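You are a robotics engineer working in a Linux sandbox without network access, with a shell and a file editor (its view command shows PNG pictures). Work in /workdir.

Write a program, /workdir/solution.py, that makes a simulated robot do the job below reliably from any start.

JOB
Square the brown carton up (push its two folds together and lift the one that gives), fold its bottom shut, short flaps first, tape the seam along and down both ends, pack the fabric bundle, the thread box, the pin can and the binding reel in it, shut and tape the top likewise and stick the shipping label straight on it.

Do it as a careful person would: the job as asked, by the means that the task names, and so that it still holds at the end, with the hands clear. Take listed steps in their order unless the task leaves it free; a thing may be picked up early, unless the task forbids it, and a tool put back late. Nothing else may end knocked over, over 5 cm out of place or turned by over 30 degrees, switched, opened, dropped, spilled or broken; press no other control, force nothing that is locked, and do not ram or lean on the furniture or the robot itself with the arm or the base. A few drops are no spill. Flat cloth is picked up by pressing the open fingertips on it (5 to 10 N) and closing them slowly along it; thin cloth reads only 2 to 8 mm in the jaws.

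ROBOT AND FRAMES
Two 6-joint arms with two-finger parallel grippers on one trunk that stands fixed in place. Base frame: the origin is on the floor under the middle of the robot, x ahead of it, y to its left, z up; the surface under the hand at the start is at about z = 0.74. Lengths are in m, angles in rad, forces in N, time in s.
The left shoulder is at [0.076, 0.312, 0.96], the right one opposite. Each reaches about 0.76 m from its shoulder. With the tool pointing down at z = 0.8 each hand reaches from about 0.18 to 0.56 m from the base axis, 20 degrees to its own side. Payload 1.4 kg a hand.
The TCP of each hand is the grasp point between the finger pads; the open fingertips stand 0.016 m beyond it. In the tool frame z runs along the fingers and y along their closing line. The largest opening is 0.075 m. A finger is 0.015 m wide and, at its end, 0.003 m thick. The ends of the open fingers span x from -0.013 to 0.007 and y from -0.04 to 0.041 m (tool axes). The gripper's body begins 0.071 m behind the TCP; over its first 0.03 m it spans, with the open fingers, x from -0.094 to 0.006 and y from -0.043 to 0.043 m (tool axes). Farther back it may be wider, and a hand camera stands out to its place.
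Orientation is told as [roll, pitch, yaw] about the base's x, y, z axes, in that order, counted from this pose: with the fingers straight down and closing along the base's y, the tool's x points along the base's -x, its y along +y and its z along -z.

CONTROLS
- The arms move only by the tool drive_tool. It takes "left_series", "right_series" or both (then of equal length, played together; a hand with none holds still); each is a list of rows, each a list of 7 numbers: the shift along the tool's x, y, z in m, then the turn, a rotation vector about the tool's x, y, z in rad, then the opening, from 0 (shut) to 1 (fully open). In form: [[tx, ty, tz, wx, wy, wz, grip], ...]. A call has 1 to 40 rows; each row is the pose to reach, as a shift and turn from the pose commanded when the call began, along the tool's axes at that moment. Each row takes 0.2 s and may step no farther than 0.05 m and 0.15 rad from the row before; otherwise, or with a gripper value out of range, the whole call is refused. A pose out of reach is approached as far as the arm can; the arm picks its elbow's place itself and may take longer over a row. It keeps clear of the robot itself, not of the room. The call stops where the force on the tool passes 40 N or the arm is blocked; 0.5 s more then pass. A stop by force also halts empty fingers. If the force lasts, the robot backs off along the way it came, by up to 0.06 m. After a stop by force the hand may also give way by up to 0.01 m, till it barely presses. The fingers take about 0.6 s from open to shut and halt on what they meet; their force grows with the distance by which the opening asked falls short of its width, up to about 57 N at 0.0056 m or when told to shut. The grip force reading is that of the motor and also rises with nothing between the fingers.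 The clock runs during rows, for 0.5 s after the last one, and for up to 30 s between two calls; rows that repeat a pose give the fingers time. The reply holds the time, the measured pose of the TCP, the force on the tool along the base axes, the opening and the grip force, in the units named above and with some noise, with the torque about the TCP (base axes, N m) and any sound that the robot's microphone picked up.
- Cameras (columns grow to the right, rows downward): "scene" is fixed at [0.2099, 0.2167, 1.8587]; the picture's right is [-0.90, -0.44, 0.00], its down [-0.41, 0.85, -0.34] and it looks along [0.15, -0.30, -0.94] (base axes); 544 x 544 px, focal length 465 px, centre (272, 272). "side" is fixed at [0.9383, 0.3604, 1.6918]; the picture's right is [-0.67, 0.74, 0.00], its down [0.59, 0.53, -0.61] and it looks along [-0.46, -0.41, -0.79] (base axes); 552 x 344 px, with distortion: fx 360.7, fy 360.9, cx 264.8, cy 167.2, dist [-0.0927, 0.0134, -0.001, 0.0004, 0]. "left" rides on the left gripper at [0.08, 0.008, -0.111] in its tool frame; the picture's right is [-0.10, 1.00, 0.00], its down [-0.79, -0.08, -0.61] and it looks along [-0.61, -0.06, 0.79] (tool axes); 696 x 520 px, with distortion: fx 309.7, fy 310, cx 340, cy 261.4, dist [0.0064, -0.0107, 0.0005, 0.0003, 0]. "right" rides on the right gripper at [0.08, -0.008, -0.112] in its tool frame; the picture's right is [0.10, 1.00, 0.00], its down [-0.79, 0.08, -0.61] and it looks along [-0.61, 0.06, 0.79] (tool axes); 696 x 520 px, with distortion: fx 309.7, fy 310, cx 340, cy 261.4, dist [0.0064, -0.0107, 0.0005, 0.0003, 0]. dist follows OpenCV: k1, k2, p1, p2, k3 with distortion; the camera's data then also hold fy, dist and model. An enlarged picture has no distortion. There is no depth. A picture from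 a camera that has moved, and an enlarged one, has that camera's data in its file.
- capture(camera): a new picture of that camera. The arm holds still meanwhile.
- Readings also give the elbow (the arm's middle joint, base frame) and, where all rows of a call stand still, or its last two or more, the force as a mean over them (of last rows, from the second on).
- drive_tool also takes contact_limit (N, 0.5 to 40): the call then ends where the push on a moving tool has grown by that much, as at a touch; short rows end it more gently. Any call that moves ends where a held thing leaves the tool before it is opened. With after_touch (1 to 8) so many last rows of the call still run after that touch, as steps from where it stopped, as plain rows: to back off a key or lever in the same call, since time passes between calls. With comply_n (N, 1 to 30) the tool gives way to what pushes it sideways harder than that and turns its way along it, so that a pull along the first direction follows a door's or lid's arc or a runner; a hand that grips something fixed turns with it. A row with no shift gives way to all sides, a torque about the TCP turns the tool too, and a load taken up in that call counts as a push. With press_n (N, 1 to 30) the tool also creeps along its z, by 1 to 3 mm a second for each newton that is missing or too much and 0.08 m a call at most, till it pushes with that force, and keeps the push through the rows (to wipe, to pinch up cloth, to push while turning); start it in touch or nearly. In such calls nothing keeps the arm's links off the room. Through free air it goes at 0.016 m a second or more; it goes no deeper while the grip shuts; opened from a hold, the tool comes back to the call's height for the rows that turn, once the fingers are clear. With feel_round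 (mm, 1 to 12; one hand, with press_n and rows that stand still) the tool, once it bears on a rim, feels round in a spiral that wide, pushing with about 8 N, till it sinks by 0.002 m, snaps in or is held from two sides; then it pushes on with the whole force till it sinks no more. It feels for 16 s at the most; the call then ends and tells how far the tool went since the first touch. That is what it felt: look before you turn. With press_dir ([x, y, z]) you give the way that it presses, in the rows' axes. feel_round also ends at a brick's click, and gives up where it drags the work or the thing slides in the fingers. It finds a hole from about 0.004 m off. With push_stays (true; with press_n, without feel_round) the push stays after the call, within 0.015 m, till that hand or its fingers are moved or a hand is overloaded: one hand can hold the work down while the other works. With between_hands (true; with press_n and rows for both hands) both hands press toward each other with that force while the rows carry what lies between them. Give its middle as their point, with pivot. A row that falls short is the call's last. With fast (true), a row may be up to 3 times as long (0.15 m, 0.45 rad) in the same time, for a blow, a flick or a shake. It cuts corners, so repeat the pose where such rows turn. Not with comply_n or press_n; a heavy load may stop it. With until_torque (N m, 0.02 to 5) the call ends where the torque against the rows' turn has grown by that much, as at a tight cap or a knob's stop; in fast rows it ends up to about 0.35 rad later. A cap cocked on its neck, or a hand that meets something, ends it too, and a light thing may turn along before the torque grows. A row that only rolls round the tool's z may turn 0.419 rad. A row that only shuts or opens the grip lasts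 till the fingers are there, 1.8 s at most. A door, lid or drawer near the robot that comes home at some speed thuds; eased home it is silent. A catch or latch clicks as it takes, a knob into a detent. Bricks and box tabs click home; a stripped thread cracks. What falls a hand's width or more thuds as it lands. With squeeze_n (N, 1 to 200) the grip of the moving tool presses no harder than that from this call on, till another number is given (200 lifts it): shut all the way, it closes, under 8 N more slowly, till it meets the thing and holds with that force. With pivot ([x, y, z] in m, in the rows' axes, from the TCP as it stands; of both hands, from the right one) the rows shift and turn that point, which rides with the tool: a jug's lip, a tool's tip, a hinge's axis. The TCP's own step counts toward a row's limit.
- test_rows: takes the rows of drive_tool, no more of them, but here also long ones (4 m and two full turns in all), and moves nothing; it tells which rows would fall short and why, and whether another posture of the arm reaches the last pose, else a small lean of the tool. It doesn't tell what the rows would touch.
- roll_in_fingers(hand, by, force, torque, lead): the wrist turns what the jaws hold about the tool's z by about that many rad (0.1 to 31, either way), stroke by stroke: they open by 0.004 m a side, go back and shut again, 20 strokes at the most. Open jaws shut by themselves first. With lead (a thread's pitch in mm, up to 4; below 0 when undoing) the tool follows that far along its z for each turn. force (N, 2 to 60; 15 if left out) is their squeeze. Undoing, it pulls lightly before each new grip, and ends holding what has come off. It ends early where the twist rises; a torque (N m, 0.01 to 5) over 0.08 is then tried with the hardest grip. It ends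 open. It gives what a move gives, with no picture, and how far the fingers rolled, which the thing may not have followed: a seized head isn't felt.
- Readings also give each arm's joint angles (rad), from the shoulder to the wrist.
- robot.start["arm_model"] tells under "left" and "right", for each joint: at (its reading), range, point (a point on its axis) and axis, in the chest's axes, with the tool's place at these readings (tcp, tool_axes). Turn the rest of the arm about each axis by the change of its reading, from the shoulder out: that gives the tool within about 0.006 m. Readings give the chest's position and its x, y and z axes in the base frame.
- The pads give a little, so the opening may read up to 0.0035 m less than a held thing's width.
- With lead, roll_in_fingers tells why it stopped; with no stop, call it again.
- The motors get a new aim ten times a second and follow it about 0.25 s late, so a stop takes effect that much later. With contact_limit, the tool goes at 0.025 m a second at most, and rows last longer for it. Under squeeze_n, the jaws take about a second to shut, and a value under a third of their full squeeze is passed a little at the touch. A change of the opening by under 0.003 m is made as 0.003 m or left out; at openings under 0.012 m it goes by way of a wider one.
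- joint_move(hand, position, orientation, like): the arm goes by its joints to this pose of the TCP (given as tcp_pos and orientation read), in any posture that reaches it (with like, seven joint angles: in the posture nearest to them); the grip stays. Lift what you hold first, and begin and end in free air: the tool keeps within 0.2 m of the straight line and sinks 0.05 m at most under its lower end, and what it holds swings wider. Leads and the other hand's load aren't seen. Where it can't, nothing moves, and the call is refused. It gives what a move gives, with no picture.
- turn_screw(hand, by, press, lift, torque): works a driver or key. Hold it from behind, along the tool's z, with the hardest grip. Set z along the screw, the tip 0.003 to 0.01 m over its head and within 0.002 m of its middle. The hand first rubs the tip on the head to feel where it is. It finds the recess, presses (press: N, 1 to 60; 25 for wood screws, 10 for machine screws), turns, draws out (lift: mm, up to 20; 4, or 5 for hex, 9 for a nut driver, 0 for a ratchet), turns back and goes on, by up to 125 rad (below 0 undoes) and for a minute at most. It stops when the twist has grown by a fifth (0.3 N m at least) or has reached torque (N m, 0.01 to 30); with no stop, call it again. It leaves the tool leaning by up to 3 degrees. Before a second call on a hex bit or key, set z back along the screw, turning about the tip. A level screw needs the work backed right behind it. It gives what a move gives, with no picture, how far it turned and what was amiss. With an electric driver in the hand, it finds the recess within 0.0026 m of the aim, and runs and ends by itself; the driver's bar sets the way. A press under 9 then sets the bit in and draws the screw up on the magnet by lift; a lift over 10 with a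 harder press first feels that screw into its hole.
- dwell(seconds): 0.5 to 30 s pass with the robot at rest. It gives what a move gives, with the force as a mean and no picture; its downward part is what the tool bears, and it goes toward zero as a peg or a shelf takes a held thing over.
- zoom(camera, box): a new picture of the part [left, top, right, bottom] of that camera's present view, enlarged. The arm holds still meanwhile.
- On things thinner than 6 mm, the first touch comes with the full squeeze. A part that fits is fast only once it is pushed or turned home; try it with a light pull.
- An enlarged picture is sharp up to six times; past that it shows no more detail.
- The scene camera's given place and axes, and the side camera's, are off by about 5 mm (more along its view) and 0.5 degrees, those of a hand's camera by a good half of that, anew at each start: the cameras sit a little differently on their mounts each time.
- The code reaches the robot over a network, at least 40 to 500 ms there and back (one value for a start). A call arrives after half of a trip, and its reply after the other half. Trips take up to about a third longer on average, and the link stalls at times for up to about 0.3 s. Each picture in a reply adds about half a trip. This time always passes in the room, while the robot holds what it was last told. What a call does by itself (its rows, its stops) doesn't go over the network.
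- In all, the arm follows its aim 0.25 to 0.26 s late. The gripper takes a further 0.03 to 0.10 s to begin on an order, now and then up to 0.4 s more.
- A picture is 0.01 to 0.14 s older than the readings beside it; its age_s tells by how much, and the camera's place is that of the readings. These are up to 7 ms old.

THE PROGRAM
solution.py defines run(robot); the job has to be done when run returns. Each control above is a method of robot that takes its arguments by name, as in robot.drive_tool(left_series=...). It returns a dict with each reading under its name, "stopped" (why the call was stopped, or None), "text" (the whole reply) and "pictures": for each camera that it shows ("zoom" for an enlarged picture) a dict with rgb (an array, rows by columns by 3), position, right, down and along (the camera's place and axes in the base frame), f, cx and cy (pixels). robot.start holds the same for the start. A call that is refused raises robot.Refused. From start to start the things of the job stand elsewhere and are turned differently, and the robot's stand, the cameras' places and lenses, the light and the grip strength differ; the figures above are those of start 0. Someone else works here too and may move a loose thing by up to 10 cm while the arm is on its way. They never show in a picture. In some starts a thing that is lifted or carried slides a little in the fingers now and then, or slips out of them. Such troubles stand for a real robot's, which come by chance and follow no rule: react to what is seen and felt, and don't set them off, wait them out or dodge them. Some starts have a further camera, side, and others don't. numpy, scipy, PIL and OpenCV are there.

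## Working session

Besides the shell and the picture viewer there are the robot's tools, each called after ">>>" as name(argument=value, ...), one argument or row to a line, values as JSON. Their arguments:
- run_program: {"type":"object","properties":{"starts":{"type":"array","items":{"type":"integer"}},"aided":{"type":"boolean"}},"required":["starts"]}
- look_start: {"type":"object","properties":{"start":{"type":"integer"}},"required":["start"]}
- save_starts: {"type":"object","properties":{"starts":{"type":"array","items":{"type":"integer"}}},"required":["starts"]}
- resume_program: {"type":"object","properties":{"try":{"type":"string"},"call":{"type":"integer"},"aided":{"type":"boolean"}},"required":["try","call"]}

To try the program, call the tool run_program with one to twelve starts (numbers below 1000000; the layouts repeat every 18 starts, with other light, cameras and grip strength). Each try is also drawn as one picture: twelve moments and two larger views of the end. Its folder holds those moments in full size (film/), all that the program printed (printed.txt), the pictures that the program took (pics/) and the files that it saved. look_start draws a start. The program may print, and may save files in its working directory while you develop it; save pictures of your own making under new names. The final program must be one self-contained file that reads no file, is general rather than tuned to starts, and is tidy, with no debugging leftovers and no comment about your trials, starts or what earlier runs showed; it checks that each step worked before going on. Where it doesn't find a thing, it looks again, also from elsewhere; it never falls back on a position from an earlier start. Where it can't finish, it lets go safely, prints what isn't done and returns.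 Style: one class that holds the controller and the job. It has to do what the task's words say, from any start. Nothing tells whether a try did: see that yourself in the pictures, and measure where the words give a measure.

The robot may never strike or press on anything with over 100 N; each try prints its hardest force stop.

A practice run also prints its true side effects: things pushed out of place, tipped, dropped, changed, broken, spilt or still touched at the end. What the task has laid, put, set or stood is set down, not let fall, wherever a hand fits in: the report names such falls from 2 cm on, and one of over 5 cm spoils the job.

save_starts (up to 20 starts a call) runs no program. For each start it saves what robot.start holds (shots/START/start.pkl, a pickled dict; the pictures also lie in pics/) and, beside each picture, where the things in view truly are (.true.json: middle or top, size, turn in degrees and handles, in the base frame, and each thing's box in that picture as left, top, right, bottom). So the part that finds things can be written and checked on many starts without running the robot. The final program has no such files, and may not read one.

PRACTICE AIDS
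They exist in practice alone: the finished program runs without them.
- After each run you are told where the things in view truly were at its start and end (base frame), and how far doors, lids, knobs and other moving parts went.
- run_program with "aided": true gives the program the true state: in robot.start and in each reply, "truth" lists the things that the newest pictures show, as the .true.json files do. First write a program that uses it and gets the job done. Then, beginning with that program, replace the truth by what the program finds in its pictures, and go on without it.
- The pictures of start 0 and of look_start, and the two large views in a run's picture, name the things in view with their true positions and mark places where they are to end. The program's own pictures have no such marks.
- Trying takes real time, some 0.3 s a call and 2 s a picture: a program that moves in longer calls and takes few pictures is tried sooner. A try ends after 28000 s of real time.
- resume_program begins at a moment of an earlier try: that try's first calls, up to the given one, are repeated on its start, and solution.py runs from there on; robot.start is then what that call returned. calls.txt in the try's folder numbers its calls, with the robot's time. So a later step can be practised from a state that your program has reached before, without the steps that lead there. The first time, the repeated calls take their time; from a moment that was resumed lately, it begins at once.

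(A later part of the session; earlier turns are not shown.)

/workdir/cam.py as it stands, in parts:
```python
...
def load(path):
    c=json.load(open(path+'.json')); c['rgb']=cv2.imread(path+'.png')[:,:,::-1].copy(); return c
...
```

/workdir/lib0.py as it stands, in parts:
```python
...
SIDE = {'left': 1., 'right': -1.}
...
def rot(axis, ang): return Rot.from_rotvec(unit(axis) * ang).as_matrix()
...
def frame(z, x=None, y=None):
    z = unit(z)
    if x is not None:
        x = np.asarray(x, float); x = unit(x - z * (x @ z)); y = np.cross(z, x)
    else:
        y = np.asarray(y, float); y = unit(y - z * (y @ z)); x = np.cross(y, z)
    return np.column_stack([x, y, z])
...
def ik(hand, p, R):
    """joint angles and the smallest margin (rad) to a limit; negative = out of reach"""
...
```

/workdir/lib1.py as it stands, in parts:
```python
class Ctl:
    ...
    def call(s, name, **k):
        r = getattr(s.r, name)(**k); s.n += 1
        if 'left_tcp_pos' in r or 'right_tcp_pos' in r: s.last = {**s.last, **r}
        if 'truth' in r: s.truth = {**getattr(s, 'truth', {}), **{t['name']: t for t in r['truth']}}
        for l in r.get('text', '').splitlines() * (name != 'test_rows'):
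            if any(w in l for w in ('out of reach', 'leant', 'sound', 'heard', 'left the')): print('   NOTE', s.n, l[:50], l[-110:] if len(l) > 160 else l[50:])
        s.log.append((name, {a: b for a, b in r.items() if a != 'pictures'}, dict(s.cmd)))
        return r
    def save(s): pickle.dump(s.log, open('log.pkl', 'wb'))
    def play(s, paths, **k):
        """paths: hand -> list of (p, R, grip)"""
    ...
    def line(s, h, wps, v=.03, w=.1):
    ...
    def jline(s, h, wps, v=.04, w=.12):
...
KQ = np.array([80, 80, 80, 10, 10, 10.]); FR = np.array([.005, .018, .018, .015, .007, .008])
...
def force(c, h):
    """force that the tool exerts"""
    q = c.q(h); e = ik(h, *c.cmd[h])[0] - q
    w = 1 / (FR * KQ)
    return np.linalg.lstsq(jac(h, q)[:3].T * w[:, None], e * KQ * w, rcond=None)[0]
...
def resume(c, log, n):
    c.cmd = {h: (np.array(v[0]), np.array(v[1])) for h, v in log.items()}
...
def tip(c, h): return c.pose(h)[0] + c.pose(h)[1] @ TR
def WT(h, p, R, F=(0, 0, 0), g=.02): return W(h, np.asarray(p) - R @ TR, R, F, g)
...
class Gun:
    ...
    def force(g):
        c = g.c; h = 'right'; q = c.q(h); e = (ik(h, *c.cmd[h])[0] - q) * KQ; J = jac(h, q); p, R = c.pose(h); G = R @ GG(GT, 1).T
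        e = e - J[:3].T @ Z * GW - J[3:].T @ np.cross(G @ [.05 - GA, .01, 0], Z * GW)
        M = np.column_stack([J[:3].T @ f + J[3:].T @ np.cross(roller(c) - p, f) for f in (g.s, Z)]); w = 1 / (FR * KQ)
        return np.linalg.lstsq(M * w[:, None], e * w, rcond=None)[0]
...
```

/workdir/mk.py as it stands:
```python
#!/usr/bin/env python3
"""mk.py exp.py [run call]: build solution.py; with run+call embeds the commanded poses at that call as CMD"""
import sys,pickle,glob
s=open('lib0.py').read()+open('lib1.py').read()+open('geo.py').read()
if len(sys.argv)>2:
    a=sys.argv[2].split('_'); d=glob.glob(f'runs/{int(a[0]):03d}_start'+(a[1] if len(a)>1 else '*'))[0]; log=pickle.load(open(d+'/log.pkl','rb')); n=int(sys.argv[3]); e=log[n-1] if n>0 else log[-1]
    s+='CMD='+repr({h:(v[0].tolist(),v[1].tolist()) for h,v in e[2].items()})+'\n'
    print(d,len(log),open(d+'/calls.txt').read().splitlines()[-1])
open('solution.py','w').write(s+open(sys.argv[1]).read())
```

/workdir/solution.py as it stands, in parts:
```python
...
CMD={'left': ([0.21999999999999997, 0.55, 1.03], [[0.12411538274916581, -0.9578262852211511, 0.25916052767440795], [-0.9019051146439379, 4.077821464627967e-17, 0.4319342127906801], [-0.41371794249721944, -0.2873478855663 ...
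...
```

>>> resume_program(
  try="049_start5",
  call=137,
  aided=true,
)

```text
start 5: the program ran to its end; ended at 338 s after 19 calls; force stops 0; side effects: wr gun is still touched; picture: runs/050_start5/film.png
truly, at the start (base frame, m): brown carton middle [0.499, 0.164, 0.742], turned -90.0 degrees; fabric bundle middle [0.415, 0.359, 0.756], turned 75.0 degrees; brown carton inside top [0.462, 0.164, 0.821], turned -90.0 degrees; thread box middle [0.518, 0.42, 0.755], turned -93.0 degrees; pin can middle [0.438, -0.167, 0.753], turned -144.0 degrees; binding reel middle [0.44, -0.312, 0.757], turned 58.0 degrees; shipping label middle [0.635, 0.4, 0.815], turned -76.0 degrees
truly, at the end (base frame, m): brown carton middle [0.426, 0.001, 0.862], turned -87.0 degrees; fabric bundle middle [0.415, 0.359, 0.756], turned 75.0 degrees; brown carton inside top [0.506, 0.005, 0.9], turned -87.0 degrees; thread box middle [0.518, 0.42, 0.755], turned -93.0 degrees; pin can middle [0.436, -0.169, 0.753], turned -144.0 degrees; binding reel middle [0.436, -0.315, 0.757], turned 59.0 degrees; shipping label middle [0.635, 0.4, 0.815], turned -76.0 degrees; brown carton right wall middle [0.511, -0.098, 0.862], turned to 89.9 degrees (shut 90.0, open 0.0); brown carton left wall middle [0.501, 0.108, 0.862], turned to 89.9 degrees (shut 90.0, open 0.0); brown carton right top flap middle [0.51, -0.098, 0.783], turned to 0.2 degrees (shut 90.0, open 0.0); brown carton right bottom flap middle [0.509, -0.058, 0.902], turned to 90.0 degrees (shut 90.0, open 0.0); brown carton left bottom flap middle [0.503, 0.069, 0.902], turned to 90.0 degrees (shut 90.0, open 0.0); brown carton front bottom flap middle [0.466, 0.003, 0.906], turned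 to 90.2 degrees (shut 90.0, open 0.0); brown carton back bottom flap middle [0.546, 0.007, 0.906], turned to 90.3 degrees (shut 90.0, open 0.0); brown carton front top flap middle [0.424, 0.001, 0.779], turned to -2.0 degrees (shut 90.0, open 0.0); brown carton back wall middle [0.585, 0.009, 0.862], turned to 90.1 degrees (shut 90.0, open 0.0)
truly, parts that move: brown carton left bottom flap turns from 90 (shut) to 0 (open) degrees: 90 at the start, 89.9 to 90 on the way, 90 at the end; brown carton front bottom flap turns from 90 (shut) to 0 (open) degrees: 90.3 at the start, 90.2 to 90.3 on the way, 90.2 at the end; brown carton left wall turns from 90 (shut) to 0 (open) degrees: 89.9 at the start, 89.9 to 89.9 on the way, 89.9 at the end; brown carton back bottom flap turns from 90 (shut) to 0 (open) degrees: 90.2 at the start, 90.2 to 90.3 on the way, 90.3 at the end; brown carton back wall turns from 90 (shut) to 0 (open) degrees: 90.1 at the start, 90.1 to 90.1 on the way, 90.1 at the end; brown carton right bottom flap turns from 90 (shut) to 0 (open) degrees: 90 at the start, 89.9 to 90 on the way, 90 at the end; brown carton left top flap turns from 90 (shut) to 0 (open) degrees: -1.2 at the start, -1.2 to 2.3 on the way, 1.4 at the end; brown carton right wall turns from 90 (shut) to 0 (open) degrees: 89.9 at the start, 89.9 to 89.9 on the way, 89.9 at the end
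7 on C [0.418, -0.036, 0.862] -59.0 90 lbf=90 rbf=90 ftf=2 fbf=90 bbf=90 lw=90
   l p [0.434 0.08  0.922] F [ 2.  -1.6 -5.7]   r p [ 0.507 -0.069  0.914] F [ 1.1  0.8 -3.4]
8 turned C [0.412, -0.024, 0.862] -74.0 90 lbf=90 rbf=90 ftf=2 fbf=90 bbf=90 lw=90
   l p [0.476 0.086 0.922] F [ 2.2 -0.2 -4. ]   r p [ 0.473 -0.079  0.913] F [-3.   0.2 -1.7]
9 off C [0.412, -0.024, 0.862] -74.0 90 lbf=90 rbf=90 ftf=2 fbf=90 bbf=90 lw=90
11 sq C [0.403, -0.011, 0.864] -82.0 90 lbf=90 rbf=90 ftf=2 fbf=90 bbf=90 lw=90
   l p [0.484 0.122 0.868] F [ 0.3 -7.5 -0.5]   r p [ 0.479 -0.124  0.865] F [1.2 7.2 0.8]
12 rot C [0.424, -0.004, 0.862] -91.0 90 lbf=90 rbf=90 ftf=2 fbf=90 bbf=90 lw=90
   l p [0.501 0.107 0.924] F [ 0.3 -3.1 -6.3]   r p [ 0.499 -0.106  0.923] F [-0.5  2.2 -5.7]
13 down C [0.44, -0.005, 0.86] -91.0 90 lbf=90 rbf=90 ftf=2 fbf=90 bbf=90 lw=90
   STOPPED 14 stopped in row 3 (right hand): the arm was blocked; the commanded pose is now the measured one
14 off C [0.45, 0.004, 0.862] -98.0 90 lbf=90 rbf=90 ftf=-2 fbf=90 bbf=90 lw=90
16 sq C [0.452, 0.005, 0.864] -98.0 90 ltf=2 lbf=90 rbf=90 ftf=-2 fbf=90 bbf=90 lw=90
17 rot C [0.437, 0.001, 0.879] -89.0 97 lbf=90 rbf=90 ftf=-2 fbf=90 bbf=90 lw=90
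18 down C [0.427, 0.008, 0.875] -87.0 90 ltf=2 lbf=90 rbf=90 ftf=-2 fbf=90 bbf=90 lw=90
19 off C [0.426, 0.001, 0.862] -87.0 90 lbf=90 rbf=90 ftf=-2 fbf=90 bbf=90 lw=90
```

```bash
cd /workdir && ls runs/050_start5/film; tail -12 runs/050_start5/calls.txt; cat > t.py <<'E'
exec(open('lib0.py').read()+open('lib1.py').read())
import sys
log=pickle.load(open(f'runs/{sys.argv[1]}_start5/log.pkl','rb'))
for i,(n,r,cmd) in enumerate(log,1):
  if n=='drive_tool' and int(sys.argv[2])<=i<=int(sys.argv[3]):
    for h in sys.argv[4:]:
        q=np.array(r[h+'_joint angles'])[[0,1,3,4,5,6]]; qc=ik(h,*cmd[h])[0]
        print(i,h[0],'q',q.round(2),'tau',((qc-q)*KQ).round(2),'ft',r[h+'_ft_force'],r[h+'_ft_torque'],r[h+'_opening'])
E
python3 t.py 050 10 12 left right; python3 t.py 034 5 9 right
```

```text
00_240s.png
01_253s.png
02_253s.png
03_266s.png
04_285s.png
05_285s.png
06_300s.png
07_300s.png
08_319s.png
09_337s.png
10_337s.png
11_338s.png
145 303.0 s drive_tool
146 305.7 s drive_tool
147 311.2 s drive_tool
148 313.8 s drive_tool
149 318.7 s drive_tool
150 320.9 s drive_tool
151 322.7 s drive_tool
152 327.0 s drive_tool
153 329.6 s drive_tool
154 334.6 s drive_tool
155 336.5 s drive_tool
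156 338.0 s drive_tool
10 l q [-0.04  0.77  2.24 -1.06  0.57  1.54] tau [-0.34  1.44 -0.67 -0.15 -0.01  0.02] ft [-2.5, 0.8, 3.4] [0.05, 0.11, 0.01] 0.0383
10 r q [-0.05  0.77  2.24 -1.06  0.56  1.53] tau [-0.41  1.18 -0.78 -0.06 -0.06 -0.02] ft [-2.3, -0.3, 3.1] [0.01, 0.03, -0.02] 0.037
11 l q [ 0.05  0.79  2.24 -1.15  0.68  1.61] tau [ 3.1   0.7  -0.48 -0.02 -0.4  -0.06] ft [-1.6, 7.2, 3.6] [-0.09, 0.09, -0.01] 0.0383
11 r q [ 0.04  0.78  2.25 -1.13  0.66  1.59] tau [ 2.79  0.84 -0.96 -0.15 -0.3   0.09] ft [0.5, -6.2, -0.3] [-0.08, 0.06, -0.01] 0.0371
12 l q [0.06 0.95 1.2  1.23 0.47 1.63] tau [ 1.29  3.92  0.74 -0.05  0.9   0.18] ft [-10.4, 0.6, 8.6] [0.08, -0.17, 0.11] 0.038
12 r q [0.06 0.94 1.2  1.22 0.47 1.64] tau [1.05 4.24 0.18 0.02 0.86 0.1 ] ft [-9.9, -0.4, 6.2] [-0.1, -0.17, -0.12] 0.0368
5 r q [ 1.05  0.69  2.19 -0.87  2.21 -1.16] tau [-0.03  0.49 -0.3   0.01 -0.15 -0.01] ft [-1.9, -1.9, 2.1] [-0.07, -0.15, -0.02] 0.0026
6 r q [ 1.03  0.48  2.12 -0.44  2.13 -1.06] tau [-0.25 -1.09 -0.45  0.12 -0.12  0.1 ] ft [-1.1, -1.5, -3.9] [-0.03, -0.24, -0.02] 0.0026
7 r q [ 0.85  0.37  1.73  0.3   1.81 -0.95] tau [-0.36 -0.85 -2.27  0.4  -0.1   0.06] ft [-3.6, -3.0, -4.2] [0.16, -0.2, -0.03] 0.0026
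8 r q [ 0.64  0.87  0.55  1.36  1.4  -0.93] tau [-0.41  1.85 -1.43  0.22 -0.15 -0.06] ft [-10.3, -5.6, -3.7] [0.04, -0.06, 0.0] 0.0026
9 r q [ 0.62  0.83  0.66  1.25  1.4  -0.95] tau [ 0.14  2.31  2.51  0.11 -0.37  0.09] ft [3.7, 1.4, 7.8] [-0.23, 0.01, 0.01] 0.0026
```

```bash
cd /workdir && cat > e25.py <<'E'
def SQ(k,C,ph,d=0,f=0,g=.5):
    a=np.radians(35); u=rot(Y,np.radians(ph))@X; R=frame(-SIDE[k]*Y*np.cos(a)+u*np.sin(a),x=-u)
    return WT(k,C+SIDE[k]*Y*(.108+d),R,-SIDE[k]*Y*f+Z*f*.1,g)
def run(robot):
    c = Ctl(robot); resume(c,CMD,0); c.grip={'left':.5,'right':.5}; c.call('capture',camera='scene')
    def B(*w,v=.01):
        c.play({k:c.line(k,[SQ(k,*a) for a in w],v=v) for k in SIDE}); t=c.truth['brown carton']; print(c.n,w[-1][1:],t['centre'],t['yaw'],t['tilt'],*[f"{tip(c,k).round(3)}{force(c,k).round(0)}" for k in SIDE])
    C=np.array([.487,0,.86])
    B((C,20,0,0),(C,20,0,7),v=.008)
    for z,ph in ((.02,20),(.05,20),(.05,35),(.05,50),(.05,70),(.05,90),(.04,110)): B((C+Z*z,ph,0,7))
    c.save()
E
python3 mk.py e25.py 50 10 && python3 dry.py 5 50
```

```text
runs/050_start5 19 156 338.0 s drive_tool
dry ok
```

>>> resume_program(
  try="050_start5",
  call=147,
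  aided=true,
)

```text
start 5: the program ran to its end; ended at 324 s after 9 calls; force stops 0; side effects: wr carton back bottom is still touched; picture: runs/051_start5/film.png
truly, at the start (base frame, m): brown carton middle [0.499, 0.164, 0.742], turned -90.0 degrees; fabric bundle middle [0.415, 0.359, 0.756], turned 75.0 degrees; brown carton inside top [0.462, 0.164, 0.821], turned -90.0 degrees; thread box middle [0.518, 0.42, 0.755], turned -93.0 degrees; pin can middle [0.438, -0.167, 0.753], turned -144.0 degrees; binding reel middle [0.44, -0.312, 0.757], turned 58.0 degrees; shipping label middle [0.635, 0.4, 0.815], turned -76.0 degrees
truly, at the end (base frame, m): brown carton middle [0.408, -0.008, 0.862], turned -91.0 degrees; fabric bundle middle [0.415, 0.359, 0.756], turned 75.0 degrees; brown carton inside top [0.488, -0.01, 0.9], turned -91.0 degrees; thread box middle [0.518, 0.42, 0.755], turned -93.0 degrees; pin can middle [0.436, -0.169, 0.753], turned -144.0 degrees; binding reel middle [0.436, -0.315, 0.757], turned 59.0 degrees; shipping label middle [0.635, 0.4, 0.815], turned -76.0 degrees; brown carton right bottom flap middle [0.486, -0.073, 0.902], turned to 89.9 degrees (shut 90.0, open 0.0); brown carton left bottom flap middle [0.489, 0.054, 0.902], turned to 89.9 degrees (shut 90.0, open 0.0); brown carton left wall middle [0.49, 0.094, 0.862], turned to 89.9 degrees (shut 90.0, open 0.0); brown carton right wall middle [0.485, -0.113, 0.862], turned to 89.9 degrees (shut 90.0, open 0.0); brown carton front bottom flap middle [0.448, -0.009, 0.906], turned to 90.2 degrees (shut 90.0, open 0.0); brown carton back bottom flap middle [0.528, -0.011, 0.906], turned to 90.2 degrees (shut 90.0, open 0.0); brown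 carton left top flap middle [0.49, 0.094, 0.783], turned to -1.0 degrees (shut 90.0, open 0.0); brown carton back wall middle [0.567, -0.012, 0.862], turned to 90.1 degrees (shut 90.0, open 0.0); brown carton right top flap middle [0.485, -0.114, 0.783], turned to -0.9 degrees (shut 90.0, open 0.0)
truly, parts that move: brown carton left bottom flap turns from 90 (shut) to 0 (open) degrees: 90 at the start, 89.9 to 90 on the way, 89.9 at the end; brown carton left wall turns from 90 (shut) to 0 (open) degrees: 89.9 at the start, 89.9 to 89.9 on the way, 89.9 at the end; brown carton front bottom flap turns from 90 (shut) to 0 (open) degrees: 90.3 at the start, 90.2 to 90.3 on the way, 90.2 at the end; brown carton back bottom flap turns from 90 (shut) to 0 (open) degrees: 90.2 at the start, 90.2 to 90.2 on the way, 90.2 at the end; brown carton left top flap turns from 90 (shut) to 0 (open) degrees: -1.2 at the start, -1.2 to -1 on the way, -1 at the end; brown carton back wall turns from 90 (shut) to 0 (open) degrees: 90.1 at the start, 90.1 to 90.1 on the way, 90.1 at the end; brown carton right bottom flap turns from 90 (shut) to 0 (open) degrees: 90 at the start, 89.9 to 90 on the way, 89.9 at the end; brown carton front top flap turns from 90 (shut) to 0 (open) degrees: 2.1 at the start, 0.1 to 2.1 on the way, 0.1 at the end
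2 (20, 0, 7) [0.402, -0.009, 0.864] -82.0 90 [0.491 0.111 0.866][-0. -8. -0.] [ 0.485 -0.109  0.864][1. 8. 1.]
3 (20, 0, 7) [0.402, -0.009, 0.877] -82.0 90 [0.492 0.111 0.88 ][-1. -8. -1.] [ 0.485 -0.109  0.877][1. 8. 0.]
4 (20, 0, 7) [0.403, -0.008, 0.905] -82.0 90 [0.494 0.111 0.908][-1. -8. -0.] [ 0.486 -0.108  0.905][1. 8. 0.]
5 (35, 0, 7) [0.423, 0.005, 0.909] -94.0 106 [0.487 0.108 0.904][-1. -6.  0.] [ 0.483 -0.106  0.905][-0.  6.  0.]
6 (50, 0, 7) [0.407, -0.002, 0.862] -92.0 90 [0.484 0.104 0.907][-1. -5.  1.] [ 0.483 -0.102  0.912][-0.  5. -0.]
7 (70, 0, 7) [0.406, -0.007, 0.862] -91.0 90 [0.476 0.089 0.921][-1.  0.  0.] [ 0.476 -0.091  0.921][-1.  0.  0.]
8 (90, 0, 7) [0.406, -0.007, 0.862] -91.0 90 [0.478 0.09  0.922][-0.  0.  1.] [ 0.478 -0.091  0.923][-1.  0.  0.]
9 (110, 0, 7) [0.408, -0.008, 0.862] -91.0 90 [0.483 0.087 0.922][-1.  1. -0.] [ 0.482 -0.089  0.92 ][-1.  0. -0.]
```

```bash
cd /workdir && python3 - <<'E'
s=open('e25.py').read()
s=s[:s.index("    B((C,20,0,0)")]+'''    for rep in range(2):
        B((C,20,0,0),(C,20,0,7),v=.008)
        for z,ph in ((.05,20),(.05,20),(.05,20),(.05,25),(.05,30),(.05,35),(.05,40),(.05,50),(.05,70),(.05,90),(.04,110)):
            B((C+Z*z,ph,0,7))
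            if ph>25 and c.truth['brown carton']['tilt']==90: break
        else: break
        B((C+Z*.07,ph,.04),(C+Z*.05,20,.04),(C,20,.04))
    c.save()
'''
open('e25.py','w').write(s)
E
python3 mk.py e25.py 50 10
```

```text
runs/050_start5 19 156 338.0 s drive_tool
```

>>> resume_program(
  try="050_start5",
  call=147,
  aided=true,
)

```text
start 5: the program ran to its end; ended at 342 s after 22 calls; force stops 0; side effects: wr carton left is still touched; wr carton is still touched; picture: runs/052_start5/film.png
truly, at the start (base frame, m): brown carton middle [0.499, 0.164, 0.742], turned -90.0 degrees; fabric bundle middle [0.415, 0.359, 0.756], turned 75.0 degrees; brown carton inside top [0.462, 0.164, 0.821], turned -90.0 degrees; thread box middle [0.518, 0.42, 0.755], turned -93.0 degrees; pin can middle [0.438, -0.167, 0.753], turned -144.0 degrees; binding reel middle [0.44, -0.312, 0.757], turned 58.0 degrees; shipping label middle [0.635, 0.4, 0.815], turned -76.0 degrees
truly, at the end (base frame, m): brown carton middle [0.512, -0.014, 0.901], turned -92.0 degrees; fabric bundle middle [0.415, 0.359, 0.756], turned 75.0 degrees; thread box middle [0.518, 0.42, 0.755], turned -93.0 degrees; pin can middle [0.436, -0.169, 0.753], turned -144.0 degrees; binding reel middle [0.436, -0.315, 0.757], turned 59.0 degrees; shipping label middle [0.635, 0.4, 0.815], turned -76.0 degrees; brown carton left wall middle [0.516, 0.09, 0.821], turned to 89.9 degrees (shut 90.0, open 0.0); brown carton front top flap middle [0.428, -0.01, 0.901], turned to 0.9 degrees (shut 90.0, open 0.0); brown carton left top flap middle [0.436, 0.092, 0.821], turned to 1.5 degrees (shut 90.0, open 0.0); brown carton right wall middle [0.508, -0.117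, 0.821], turned to 89.9 degrees (shut 90.0, open 0.0); brown carton right top flap middle [0.428, -0.115, 0.822], turned to -0.9 degrees (shut 90.0, open 0.0); brown carton right bottom flap middle [0.549, -0.079, 0.822], turned to 89.9 degrees (shut 90.0, open 0.0); brown carton left bottom flap middle [0.554, 0.048, 0.822], turned to 89.9 degrees (shut 90.0, open 0.0); brown carton front bottom flap middle [0.555, -0.015, 0.862], turned to 90.2 degrees (shut 90.0, open 0.0); brown carton back bottom flap middle [0.555, -0.015, 0.781], turned to 90.1 degrees (shut 90.0, open 0.0); brown carton back wall middle [0.512, -0.014, 0.742], turned to 90.1 degrees (shut 90.0, open 0.0)
truly, parts that move: brown carton left wall turns from 90 (shut) to 0 (open) degrees: 89.9 at the start, 89.8 to 89.9 on the way, 89.9 at the end; brown carton right wall turns from 90 (shut) to 0 (open) degrees: 89.9 at the start, 89.8 to 89.9 on the way, 89.9 at the end; brown carton left bottom flap turns from 90 (shut) to 0 (open) degrees: 90 at the start, 89.9 to 90 on the way, 89.9 at the end; brown carton left top flap turns from 90 (shut) to 0 (open) degrees: -1.2 at the start, -1.2 to 2 on the way, 1.5 at the end; brown carton right bottom flap turns from 90 (shut) to 0 (open) degrees: 90 at the start, 89.9 to 90 on the way, 89.9 at the end; brown carton right top flap turns from 90 (shut) to 0 (open) degrees: -0.9 at the start, -0.9 to -0.9 on the way, -0.9 at the end; brown carton front bottom flap turns from 90 (shut) to 0 (open) degrees: 90.3 at the start, 90.2 to 90.3 on the way, 90.2 at the end; brown carton back bottom flap turns from 90 (shut) to 0 (open) degrees: 90.2 at the start, 90.1 to 90.2 on the way, 90.1 at the end
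2 (20, 0, 7) [0.404, -0.008, 0.863] -82.0 90 [0.491 0.112 0.866][-0. -8. -0.] [ 0.486 -0.108  0.865][1. 8. 0.]
3 (20, 0, 7) [0.405, -0.008, 0.906] -82.0 90 [0.492 0.112 0.91 ][-0. -8. -0.] [ 0.487 -0.108  0.907][ 1.  8. -0.]
4 (20, 0, 7) [0.405, -0.008, 0.906] -82.0 90 [0.492 0.112 0.91 ][-0. -8. -0.] [ 0.487 -0.108  0.906][ 1.  8. -0.]
5 (20, 0, 7) [0.405, -0.008, 0.906] -82.0 90 [0.492 0.112 0.91 ][-0. -8. -0.] [ 0.487 -0.108  0.906][ 1.  8. -0.]
6 (25, 0, 7) [0.4, -0.008, 0.909] -82.0 96 [0.488 0.112 0.904][-1. -8. -0.] [ 0.483 -0.108  0.903][1. 8. 0.]
7 (30, 0, 7) [0.401, -0.008, 0.914] -82.0 101 [0.488 0.112 0.904][-1. -8.  0.] [ 0.483 -0.108  0.903][1. 8. 0.]
8 (35, 0, 7) [0.424, 0.005, 0.909] -94.0 107 [0.485 0.109 0.905][-0. -7.  0.] [ 0.483 -0.105  0.906][0. 6. 0.]
9 (40, 0, 7) [0.408, 0.001, 0.862] -92.0 90 [0.485 0.107 0.906][-1. -6.  1.] [ 0.484 -0.105  0.908][-0.  6. -1.]
10 (20, 0.04) [0.407, -0.003, 0.862] -92.0 90 [0.484 0.146 0.861][-0.  1.  1.] [ 0.486 -0.146  0.861][-1. -1.  1.]
11 (20, 0, 7) [0.407, 0.003, 0.864] -92.0 90 [0.484 0.108 0.864][ 1. -8.  1.] [ 0.484 -0.107  0.866][ 1.  7. -0.]
12 (20, 0, 7) [0.41, 0.004, 0.907] -93.0 90 [0.487 0.108 0.906][ 1. -7.  1.] [ 0.486 -0.107  0.911][ 0.  7. -1.]
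13 (20, 0, 7) [0.41, 0.004, 0.907] -93.0 90 [0.487 0.108 0.906][ 1. -7.  1.] [ 0.486 -0.107  0.911][ 0.  7. -1.]
14 (20, 0, 7) [0.41, 0.004, 0.907] -93.0 90 [0.487 0.108 0.906][ 1. -7.  1.] [ 0.486 -0.107  0.911][ 0.  7. -1.]
15 (25, 0, 7) [0.405, 0.004, 0.909] -93.0 95 [0.483 0.108 0.902][ 0. -7.  1.] [ 0.482 -0.106  0.907][-0.  6. -1.]
16 (30, 0, 7) [0.406, 0.005, 0.914] -93.0 100 [0.483 0.108 0.902][ 0. -7.  1.] [ 0.482 -0.106  0.908][-0.  6. -0.]
17 (35, 0, 7) [0.421, 0.007, 0.936] -94.0 124 [0.486 0.108 0.905][-0. -7.  1.] [ 0.485 -0.106  0.91 ][-1.  6. -1.]
18 (40, 0, 7) [0.43, 0.006, 0.941] -93.0 129 [0.486 0.108 0.903][-1. -7.  1.] [ 0.483 -0.106  0.909][-1.  6. -1.]
19 (50, 0, 7) [0.513, -0.011, 0.901] -93.0 180 [0.48  0.098 0.908][-1. -3.  0.] [ 0.48  -0.098  0.913][-1.  3. -0.]
20 (70, 0, 7) [0.512, -0.013, 0.901] -92.0 180 [0.477 0.091 0.922][-0. -1.  0.] [ 0.477 -0.091  0.921][-0.  0. -0.]
21 (90, 0, 7) [0.512, -0.013, 0.901] -92.0 180 [0.479 0.09  0.921][ 1. -1.  0.] [ 0.479 -0.091  0.923][-1.  0.  0.]
22 (110, 0, 7) [0.512, -0.014, 0.901] -92.0 180 [0.483 0.09  0.915][-0. -1.  0.] [ 0.482 -0.089  0.917][-1. -0.  1.]
```

```bash
cd /workdir && python3 - <<'E'
s=open('e25.py').read()
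s=s[:s.index("    for rep in")]+'''    B((C,20,0,0),(C,20,0,7),v=.008)
    for z,ph in ((.05,20),(.07,20),(.09,20),(.03,20)): B((C+Z*z,ph,0,7))
    B((C,20,0,7),(C,20,.02)); B((C,20,0,0),(C,20,0,14),v=.008)
    for z,ph in ((.025,20),(.025,30),(.025,35),(.03,40),(.04,50),(.04,70),(.03,90)): B((C+Z*z,ph,0,14))
    c.save()
'''
open('e25.py','w').write(s)
E
python3 mk.py e25.py 50 10
```

```text
runs/050_start5 19 156 338.0 s drive_tool
```

>>> resume_program(
  try="050_start5",
  call=147,
  aided=true,
)

```text
start 5: the program ran to its end; ended at 334 s after 15 calls; force stops 0; side effects: wr carton front bottom is still touched; picture: runs/053_start5/film.png
truly, at the start (base frame, m): brown carton middle [0.499, 0.164, 0.742], turned -90.0 degrees; fabric bundle middle [0.415, 0.359, 0.756], turned 75.0 degrees; brown carton inside top [0.462, 0.164, 0.821], turned -90.0 degrees; thread box middle [0.518, 0.42, 0.755], turned -93.0 degrees; pin can middle [0.438, -0.167, 0.753], turned -144.0 degrees; binding reel middle [0.44, -0.312, 0.757], turned 58.0 degrees; shipping label middle [0.635, 0.4, 0.815], turned -76.0 degrees
truly, at the end (base frame, m): brown carton middle [0.397, -0.022, 0.862], turned -88.0 degrees; fabric bundle middle [0.415, 0.359, 0.756], turned 75.0 degrees; brown carton inside top [0.477, -0.019, 0.9], turned -88.0 degrees; thread box middle [0.518, 0.42, 0.755], turned -93.0 degrees; pin can middle [0.436, -0.169, 0.753], turned -144.0 degrees; binding reel middle [0.436, -0.315, 0.757], turned 59.0 degrees; shipping label middle [0.635, 0.4, 0.815], turned -76.0 degrees; brown carton right bottom flap middle [0.481, -0.086, 0.902], turned to 89.9 degrees (shut 90.0, open 0.0); brown carton left bottom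 flap middle [0.473, 0.041, 0.902], turned to 89.9 degrees (shut 90.0, open 0.0); brown carton left wall middle [0.473, 0.081, 0.862], turned to 87.5 degrees (shut 90.0, open 0.0); brown carton front bottom flap middle [0.437, -0.021, 0.906], turned to 90.2 degrees (shut 90.0, open 0.0); brown carton right wall middle [0.48, -0.126, 0.862], turned to 87.5 degrees (shut 90.0, open 0.0); brown carton back bottom flap middle [0.517, -0.024, 0.906], turned to 90.1 degrees (shut 90.0, open 0.0); brown carton back wall middle [0.557, -0.023, 0.862], turned to 92.5 degrees (shut 90.0, open 0.0); brown carton left top flap middle [0.473, 0.082, 0.783], turned to -1.0 degrees (shut 90.0, open 0.0); brown carton right top flap middle [0.48, -0.126, 0.783], turned to -0.9 degrees (shut 90.0, open 0.0)
truly, parts that move: brown carton left wall turns from 90 (shut) to 0 (open) degrees: 89.9 at the start, 87.5 to 89.9 on the way, 87.5 at the end; brown carton right wall turns from 90 (shut) to 0 (open) degrees: 89.9 at the start, 87.5 to 89.9 on the way, 87.5 at the end; brown carton left bottom flap turns from 90 (shut) to 0 (open) degrees: 90 at the start, 89.9 to 90 on the way, 89.9 at the end; brown carton left top flap turns from 90 (shut) to 0 (open) degrees: -1.2 at the start, -1.2 to -1 on the way, -1 at the end; brown carton right bottom flap turns from 90 (shut) to 0 (open) degrees: 90 at the start, 89.9 to 90 on the way, 89.9 at the end; brown carton right top flap turns from 90 (shut) to 0 (open) degrees: -0.9 at the start, -0.9 to -0.9 on the way, -0.9 at the end; brown carton front bottom flap turns from 90 (shut) to 0 (open) degrees: 90.3 at the start, 90.2 to 90.3 on the way, 90.2 at the end; brown carton back bottom flap turns from 90 (shut) to 0 (open) degrees: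 90.2 at the start, 90.1 to 90.2 on the way, 90.1 at the end
2 (20, 0, 7) [0.404, -0.008, 0.863] -82.0 90 [0.491 0.112 0.866][-0. -8. -0.] [ 0.486 -0.108  0.865][1. 8. 0.]
3 (20, 0, 7) [0.405, -0.008, 0.906] -82.0 90 [0.492 0.112 0.91 ][-0. -8. -0.] [ 0.487 -0.108  0.907][1. 8. 0.]
4 (20, 0, 7) [0.404, -0.008, 0.925] -82.0 90 [0.492 0.112 0.928][-1. -8. -1.] [ 0.486 -0.108  0.926][1. 8. 0.]
5 (20, 0, 7) [0.402, -0.008, 0.943] -82.0 90 [0.49  0.112 0.947][-1. -8. -0.] [ 0.484 -0.108  0.944][1. 8. 0.]
6 (20, 0, 7) [0.404, -0.007, 0.894] -82.0 90 [0.493 0.112 0.897][-1. -8.  0.] [ 0.484 -0.108  0.895][1. 8. 1.]
7 (20, 0.02) [0.397, -0.01, 0.862] -81.0 90 [0.488 0.126 0.861][-2.  2. -1.] [ 0.486 -0.125  0.864][-2. -2. -1.]
8 (20, 0, 14) [0.399, -0.005, 0.864] -84.0 90 [0.49  0.111 0.864][ -0. -15.   1.] [ 0.48  -0.106  0.862][ 1. 14.  1.]
9 (20, 0, 14) [0.404, -0.004, 0.886] -84.0 89 [0.496 0.111 0.888][ -1. -14.  -0.] [ 0.484 -0.105  0.886][ 1. 14.  1.]
10 (30, 0, 14) [0.399, -0.003, 0.895] -84.0 99 [0.491 0.111 0.882][ -2. -14.   0.] [ 0.479 -0.105  0.884][ 1. 14.  0.]
11 (35, 0, 14) [0.421, 0.009, 0.885] -96.0 96 [0.489 0.108 0.882][ -1. -13.   2.] [ 0.479 -0.102  0.888][ 0. 13. -1.]
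12 (40, 0, 14) [0.423, 0.009, 0.895] -96.0 99 [0.489 0.109 0.886][ -1. -13.   2.] [ 0.48  -0.102  0.896][-0. 13. -1.]
13 (50, 0, 14) [0.411, 0.007, 0.868] -95.0 90 [0.489 0.109 0.894][ -1. -13.   3.] [ 0.478 -0.102  0.901][ 1. 13.  1.]
14 (70, 0, 14) [0.399, -0.018, 0.862] -89.0 90 [0.475 0.084 0.914][-2. -4.  2.] [ 0.471 -0.08   0.921][0. 4. 0.]
15 (90, 0, 14) [0.397, -0.022, 0.862] -88.0 90 [0.473 0.074 0.917][ 1. -2.  0.] [ 0.474 -0.072  0.922][-1.  0. -1.]
```

```bash
cd /workdir && tail -9 runs/053_start5/calls.txt | tr '\n' ';'; python3 t.py 053 9 13 left right; ls runs/053_start5/film runs/052_start5/film | tr '\n' ' '; python3 - <<'E'
import pickle
log=pickle.load(open('/workdir/runs/053_start5/log.pkl','rb'))
print(log[10][1]['text'][:300])
E
```

```text
154 322.9 s drive_tool;155 325.6 s drive_tool;156 326.9 s drive_tool;157 328.1 s drive_tool;158 329.2 s drive_tool;159 330.1 s drive_tool;160 331.3 s drive_tool;161 332.8 s drive_tool;162 334.4 s drive_tool;9 l q [ 0.04  0.71  2.25 -1.09  0.67  1.61] tau [ 6.18 -1.61  0.76  0.11 -1.06 -0.05] ft [5.0, 13.1, -4.9] [-0.01, -0.07, -0.05] 0.0384
9 r q [ 0.05  0.7   2.26 -1.08  0.63  1.59] tau [ 5.62 -1.21 -0.2  -0.03 -0.68  0.11] ft [1.0, -12.2, -3.6] [-0.1, -0.13, -0.07] 0.0371
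10 l q [ 0.04  0.65  2.23 -0.83  0.67  1.61] tau [ 6.14 -1.51 -1.05  0.13 -1.15  0.01] ft [0.2, 13.5, -5.9] [0.08, -0.17, -0.04] 0.0384
10 r q [ 0.05  0.64  2.24 -0.82  0.62  1.61] tau [ 5.58 -1.19 -1.77  0.06 -0.66  0.08] ft [-3.6, -11.7, -2.4] [-0.09, -0.15, -0.11] 0.0371
11 l q [ 0.05  0.62  2.2  -0.68  0.67  1.61] tau [ 5.71 -1.23 -0.77 -0.   -1.12  0.14] ft [1.4, 12.3, -2.7] [0.32, -0.04, 0.02] 0.0383
11 r q [ 0.05  0.62  2.2  -0.7   0.61  1.61] tau [ 5.31 -1.23 -1.41  0.24 -0.54  0.09] ft [-3.1, -12.0, -1.8] [-0.21, -0.15, -0.03] 0.0371
12 l q [ 0.05  0.59  2.16 -0.53  0.67  1.61] tau [ 5.68 -1.25 -0.99  0.05 -1.17  0.18] ft [1.7, 11.4, -5.2] [0.24, -0.16, 0.0] 0.0383
12 r q [ 0.05  0.58  2.17 -0.57  0.61  1.61] tau [ 5.28 -0.69 -1.87  0.38 -0.59  0.12] ft [-2.4, -11.0, -1.7] [-0.19, -0.25, -0.03] 0.0371
13 l q [ 0.05  0.55  2.07 -0.23  0.67  1.61] tau [ 5.61 -1.18 -1.06  0.04 -1.25  0.2 ] ft [4.1, 13.0, -4.8] [0.14, -0.14, -0.27] 0.0382
13 r q [ 0.06  0.54  2.08 -0.23  0.6   1.61] tau [ 5.05 -0.78 -1.78  0.03 -0.62  0.2 ] ft [-5.7, -12.1, -1.2] [-0.29, -0.14, 0.12] 0.0371
runs/052_start5/film: 00_306s.png 01_306s.png 02_311s.png 03_311s.png 04_311s.png 05_311s.png 06_328s.png 07_328s.png 08_328s.png 09_328s.png 10_342s.png 11_342s.png  runs/053_start5/film: 00_306s.png 01_306s.png 02_311s.png 03_311s.png 04_311s.png 05_311s.png 06_328s.png 07_328s.png 08_328s.png 09_328s.png 10_334s.png 11_334s.png clock: 329.2
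left_tcp_pos: [0.4813, 0.1213, 0.8871]
left_orientation: [-1.192, 0.468, 0.716]
left_ft_force: [1.4, 12.3, -2.7]
left_ft_torque: [0.32, -0.04, 0.02]
left_opening: 0.0383
left_grasp_force: 0.0
left_joint angles: [0.049, 0.62, 0.0, 2.196, -0.681, 0.667, 1.606]
left_elbow: [0.2331, 0.2921,
```

```bash
cd /workdir
python3 - <<'E'
s=open('e25.py').read()
s=s[:s.index("    B((C,20,0,0)")]+'''    B((C,55,.04),v=.03); B((C,55,0,0),(C,55,0,7),v=.008)
    for z,ph in ((.05,55),(.05,70),(.05,90),(.05,110),(.05,55),(.05,45),(.05,39),(.05,30),(.05,20)): B((C+Z*z,ph,0,7))
    c.save()
'''
open('e25.py','w').write(s)
E
python3 mk.py e25.py 50 10
```

```text
runs/050_start5 19 156 338.0 s drive_tool
```

>>> resume_program(
  try="050_start5",
  call=147,
  aided=true,
)

```text
start 5: the program ran to its end; ended at 330 s after 12 calls; force stops 0; side effects: wr carton front bottom is still touched; picture: runs/054_start5/film.png
truly, at the start (base frame, m): brown carton middle [0.499, 0.164, 0.742], turned -90.0 degrees; fabric bundle middle [0.415, 0.359, 0.756], turned 75.0 degrees; brown carton inside top [0.462, 0.164, 0.821], turned -90.0 degrees; thread box middle [0.518, 0.42, 0.755], turned -93.0 degrees; pin can middle [0.438, -0.167, 0.753], turned -144.0 degrees; binding reel middle [0.44, -0.312, 0.757], turned 58.0 degrees; shipping label middle [0.635, 0.4, 0.815], turned -76.0 degrees
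truly, at the end (base frame, m): brown carton middle [0.407, -0.003, 0.862], turned -92.0 degrees; fabric bundle middle [0.415, 0.359, 0.756], turned 75.0 degrees; brown carton inside top [0.486, -0.005, 0.9], turned -92.0 degrees; thread box middle [0.518, 0.42, 0.755], turned -93.0 degrees; pin can middle [0.436, -0.169, 0.753], turned -144.0 degrees; binding reel middle [0.436, -0.315, 0.757], turned 59.0 degrees; shipping label middle [0.635, 0.4, 0.815], turned -76.0 degrees; brown carton left bottom flap middle [0.488, 0.059, 0.902], turned to 89.9 degrees (shut 90.0, open 0.0); brown carton right bottom flap middle [0.485, -0.069, 0.902], turned to 89.9 degrees (shut 90.0, open 0.0); brown carton left wall middle [0.49, 0.098, 0.862], turned to 89.9 degrees (shut 90.0, open 0.0); brown carton right wall middle [0.484, -0.108, 0.862], turned to 89.9 degrees (shut 90.0, open 0.0); brown carton front bottom flap middle [0.446, -0.004, 0.906], turned to 90.2 degrees (shut 90.0, open 0.0); brown carton back bottom flap middle [0.527, -0.006, 0.906], turned to 90.2 degrees (shut 90.0, open 0.0); brown carton left top flap middle [0.49, 0.099, 0.783], turned to -1.2 degrees (shut 90.0, open 0.0); brown carton right top flap middle [0.483, -0.109, 0.783], turned to -0.9 degrees (shut 90.0, open 0.0); brown carton back wall middle [0.566, -0.007, 0.862], turned to 90.1 degrees (shut 90.0, open 0.0)
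truly, parts that move: brown carton left wall turns from 90 (shut) to 0 (open) degrees: 89.9 at the start, 89.9 to 89.9 on the way, 89.9 at the end; brown carton right wall turns from 90 (shut) to 0 (open) degrees: 89.9 at the start, 89.9 to 89.9 on the way, 89.9 at the end; brown carton left bottom flap turns from 90 (shut) to 0 (open) degrees: 90 at the start, 89.9 to 90 on the way, 89.9 at the end; brown carton left top flap turns from 90 (shut) to 0 (open) degrees: -1.2 at the start, -1.2 to -1.2 on the way, -1.2 at the end; brown carton right bottom flap turns from 90 (shut) to 0 (open) degrees: 90 at the start, 89.9 to 90 on the way, 89.9 at the end; brown carton right top flap turns from 90 (shut) to 0 (open) degrees: -0.9 at the start, -0.9 to -0.9 on the way, -0.9 at the end; brown carton front bottom flap turns from 90 (shut) to 0 (open) degrees: 90.3 at the start, 90.2 to 90.3 on the way, 90.2 at the end; brown carton back bottom flap turns from 90 (shut) to 0 (open) degrees: 90.2 at the start, 90.2 to 90.2 on the way, 90.2 at the end
2 (55, 0.04) [0.412, -0.024, 0.862] -74.0 90 [0.483 0.145 0.856][-1.  2. -0.] [ 0.483 -0.146  0.855][-0. -1. -0.]
3 (55, 0, 7) [0.408, 0.0, 0.863] -89.0 90 [0.485 0.108 0.858][ 2. -8.  0.] [ 0.486 -0.107  0.859][1. 7. 0.]
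4 (55, 0, 7) [0.405, 0.0, 0.862] -91.0 90 [0.485 0.106 0.907][ 1. -7.  0.] [ 0.484 -0.106  0.907][1. 7. 0.]
5 (70, 0, 7) [0.404, -0.003, 0.862] -91.0 90 [0.477 0.09  0.922][-0. -0.  0.] [ 0.477 -0.09   0.921][-1. -0.  0.]
6 (90, 0, 7) [0.404, -0.003, 0.862] -91.0 90 [0.479 0.089 0.923][-0.  0.  1.] [ 0.479 -0.09   0.922][-1.  0.  1.]
7 (110, 0, 7) [0.404, -0.003, 0.862] -91.0 90 [0.481 0.088 0.925][-1.  1.  1.] [ 0.481 -0.09   0.922][-0.  0.  1.]
8 (55, 0, 7) [0.404, -0.003, 0.862] -91.0 90 [0.476 0.088 0.925][ 2. -1. -1.] [ 0.476 -0.09   0.918][ 1.  1. -1.]
9 (45, 0, 7) [0.405, -0.004, 0.862] -91.0 90 [0.474 0.089 0.926][ 1. -1. -2.] [ 0.476 -0.091  0.917][ 0.  1. -0.]
10 (39, 0, 7) [0.405, -0.003, 0.862] -91.0 90 [0.472 0.088 0.927][ 2. -2. -1.] [ 0.476 -0.091  0.921][ 0.  1. -1.]
11 (30, 0, 7) [0.406, -0.003, 0.862] -91.0 90 [0.473 0.089 0.927][ 1. -1. -1.] [ 0.476 -0.091  0.923][1. 1. 0.]
12 (20, 0, 7) [0.407, -0.003, 0.862] -92.0 90 [0.474 0.09  0.926][ 1. -1. -1.] [ 0.476 -0.092  0.921][ 0.  1. -0.]
```

```bash
cd /workdir && cat > e26.py <<'E'
def run(robot):
    c = Ctl(robot); resume(c,CMD,0); c.grip={'left':.5,'right':.5}; c.call('capture',camera='scene'); C=np.array([.487,0,.85])
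    for al,ph,ro,g in ((35,55,0,.5),(35,55,0,0),(15,55,0,.5),(15,90,0,.5),(35,55,180,.5),(35,20,180,.5),(60,55,90,0),(60,90,90,0)):
        def SQ(k,z,d=0,f=0):
            a=np.radians(al); u=rot(Y,np.radians(ph))@X; R=frame(-SIDE[k]*Y*np.cos(a)+u*np.sin(a),x=-u)@rot(Z,np.radians(ro)*SIDE[k])
            return WT(k,C+Z*z+SIDE[k]*Y*(.108+d),R,-SIDE[k]*Y*f+Z*f*.1,g)
        def B(*w,v=.01): c.play({k:c.line(k,[SQ(k,*a) for a in w],v=v) for k in SIDE})
        c.play({k:c.jline(k,[SQ(k,0,.05)]) for k in SIDE}); B((0,0,0),(0,0,7),(0,0,7),(.025,0,7))
        t=c.truth['brown carton']; print(al,ph,ro,g,t['centre'],t['yaw'],t['tilt'],*[f"{tip(c,k).round(3)}{force(c,k).round(0)}" for k in SIDE])
        B((0,0,7),(0,0,0),(0,.05,0))
    c.save()
E
python3 mk.py e26.py 50 10; python3 dry.py 5 50
```

```text
runs/050_start5 19 156 338.0 s drive_tool
dry ok
```

>>> resume_program(
  try="050_start5",
  call=147,
  aided=true,
)

```text
start 5: the program ran to its end; ended at 386 s after 25 calls; force stops 0; side effects: none; picture: runs/055_start5/film.png
truly, at the start (base frame, m): brown carton middle [0.499, 0.164, 0.742], turned -90.0 degrees; fabric bundle middle [0.415, 0.359, 0.756], turned 75.0 degrees; brown carton inside top [0.462, 0.164, 0.821], turned -90.0 degrees; thread box middle [0.518, 0.42, 0.755], turned -93.0 degrees; pin can middle [0.438, -0.167, 0.753], turned -144.0 degrees; binding reel middle [0.44, -0.312, 0.757], turned 58.0 degrees; shipping label middle [0.635, 0.4, 0.815], turned -76.0 degrees
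truly, at the end (base frame, m): brown carton middle [0.414, 0.0, 0.862], turned -89.0 degrees; fabric bundle middle [0.415, 0.359, 0.756], turned 75.0 degrees; brown carton inside top [0.493, 0.001, 0.9], turned -89.0 degrees; thread box middle [0.518, 0.42, 0.755], turned -93.0 degrees; pin can middle [0.436, -0.169, 0.753], turned -144.0 degrees; binding reel middle [0.436, -0.315, 0.757], turned 59.0 degrees; shipping label middle [0.635, 0.4, 0.815], turned -76.0 degrees; brown carton left wall middle [0.492, 0.105, 0.862], turned to 89.9 degrees (shut 90.0, open 0.0); brown carton right wall middle [0.495, -0.102, 0.862], turned to 89.9 degrees (shut 90.0, open 0.0); brown carton left top flap middle [0.492, 0.106, 0.783], turned to -1.2 degrees (shut 90.0, open 0.0); brown carton right top flap middle [0.495, -0.103, 0.783], turned to -0.9 degrees (shut 90.0, open 0.0); brown carton left bottom flap middle [0.492, 0.065, 0.902], turned to 89.9 degrees (shut 90.0, open 0.0); brown carton right bottom flap middle [0.495, -0.062, 0.902], turned to 89.9 degrees (shut 90.0, open 0.0); red tape gun middle [0.567, -0.266, 0.769], turned 85.0 degrees; brown carton front bottom flap middle [0.453, 0.001, 0.906], turned to 90.2 degrees (shut 90.0, open 0.0); brown carton back bottom flap middle [0.534, 0.002, 0.906], turned to 90.1 degrees (shut 90.0, open 0.0)
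truly, parts that move: brown carton left wall turns from 90 (shut) to 0 (open) degrees: 89.9 at the start, 89.9 to 89.9 on the way, 89.9 at the end; brown carton right wall turns from 90 (shut) to 0 (open) degrees: 89.9 at the start, 89.9 to 89.9 on the way, 89.9 at the end; brown carton left bottom flap turns from 90 (shut) to 0 (open) degrees: 90 at the start, 89.9 to 90 on the way, 89.9 at the end; brown carton left top flap turns from 90 (shut) to 0 (open) degrees: -1.2 at the start, -1.2 to -1.2 on the way, -1.2 at the end; brown carton right bottom flap turns from 90 (shut) to 0 (open) degrees: 90 at the start, 89.9 to 90 on the way, 89.9 at the end; brown carton right top flap turns from 90 (shut) to 0 (open) degrees: -0.9 at the start, -0.9 to -0.9 on the way, -0.9 at the end; brown carton front bottom flap turns from 90 (shut) to 0 (open) degrees: 90.3 at the start, 90.2 to 90.3 on the way, 90.2 at the end; brown carton back bottom flap turns from 90 (shut) to 0 (open) degrees: 90.2 at the start, 90.1 to 90.2 on the way, 90.1 at the end
35 55 0 0.5 [0.41, -0.001, 0.863] -89.0 90 [0.485 0.107 0.873][ 1. -7.  0.] [ 0.486 -0.108  0.873][ 0.  8. -0.]
35 55 0 0 [0.406, 0.003, 0.862] -92.0 90 [0.485 0.108 0.875][ 0. -7. -0.] [ 0.483 -0.107  0.872][ 0.  7. -0.]
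15 55 0 0.5 [0.404, 0.001, 0.88] -92.0 92 [0.482 0.106 0.863][ 2. -7.  2.] [ 0.487 -0.108  0.88 ][-0.  7. -1.]
15 90 0 0.5 [0.402, 0.0, 0.886] -92.0 91 [0.484 0.105 0.867][ 3. -7.  1.] [ 0.49  -0.109  0.879][-2.  6. -1.]
35 55 180 0.5 [0.401, 0.001, 0.863] -89.0 90 [0.485 0.107 0.872][ 1. -7. -1.] [ 0.486 -0.108  0.872][ 0.  8. -2.]
35 20 180 0.5 [0.407, 0.001, 0.886] -89.0 90 [0.487 0.107 0.875][ 2. -8. -0.] [ 0.489 -0.106  0.878][ 0.  7. -0.]
60 55 90 0 [0.405, 0.0, 0.878] -89.0 91 [0.482 0.105 0.867][ 0. -6.  1.] [ 0.484 -0.105  0.871][-0.  6.  0.]
60 90 90 0 [0.411, -0.001, 0.88] -88.0 91 [0.482 0.105 0.871][ 0. -6.  1.] [ 0.485 -0.105  0.875][0. 6. 1.]
```

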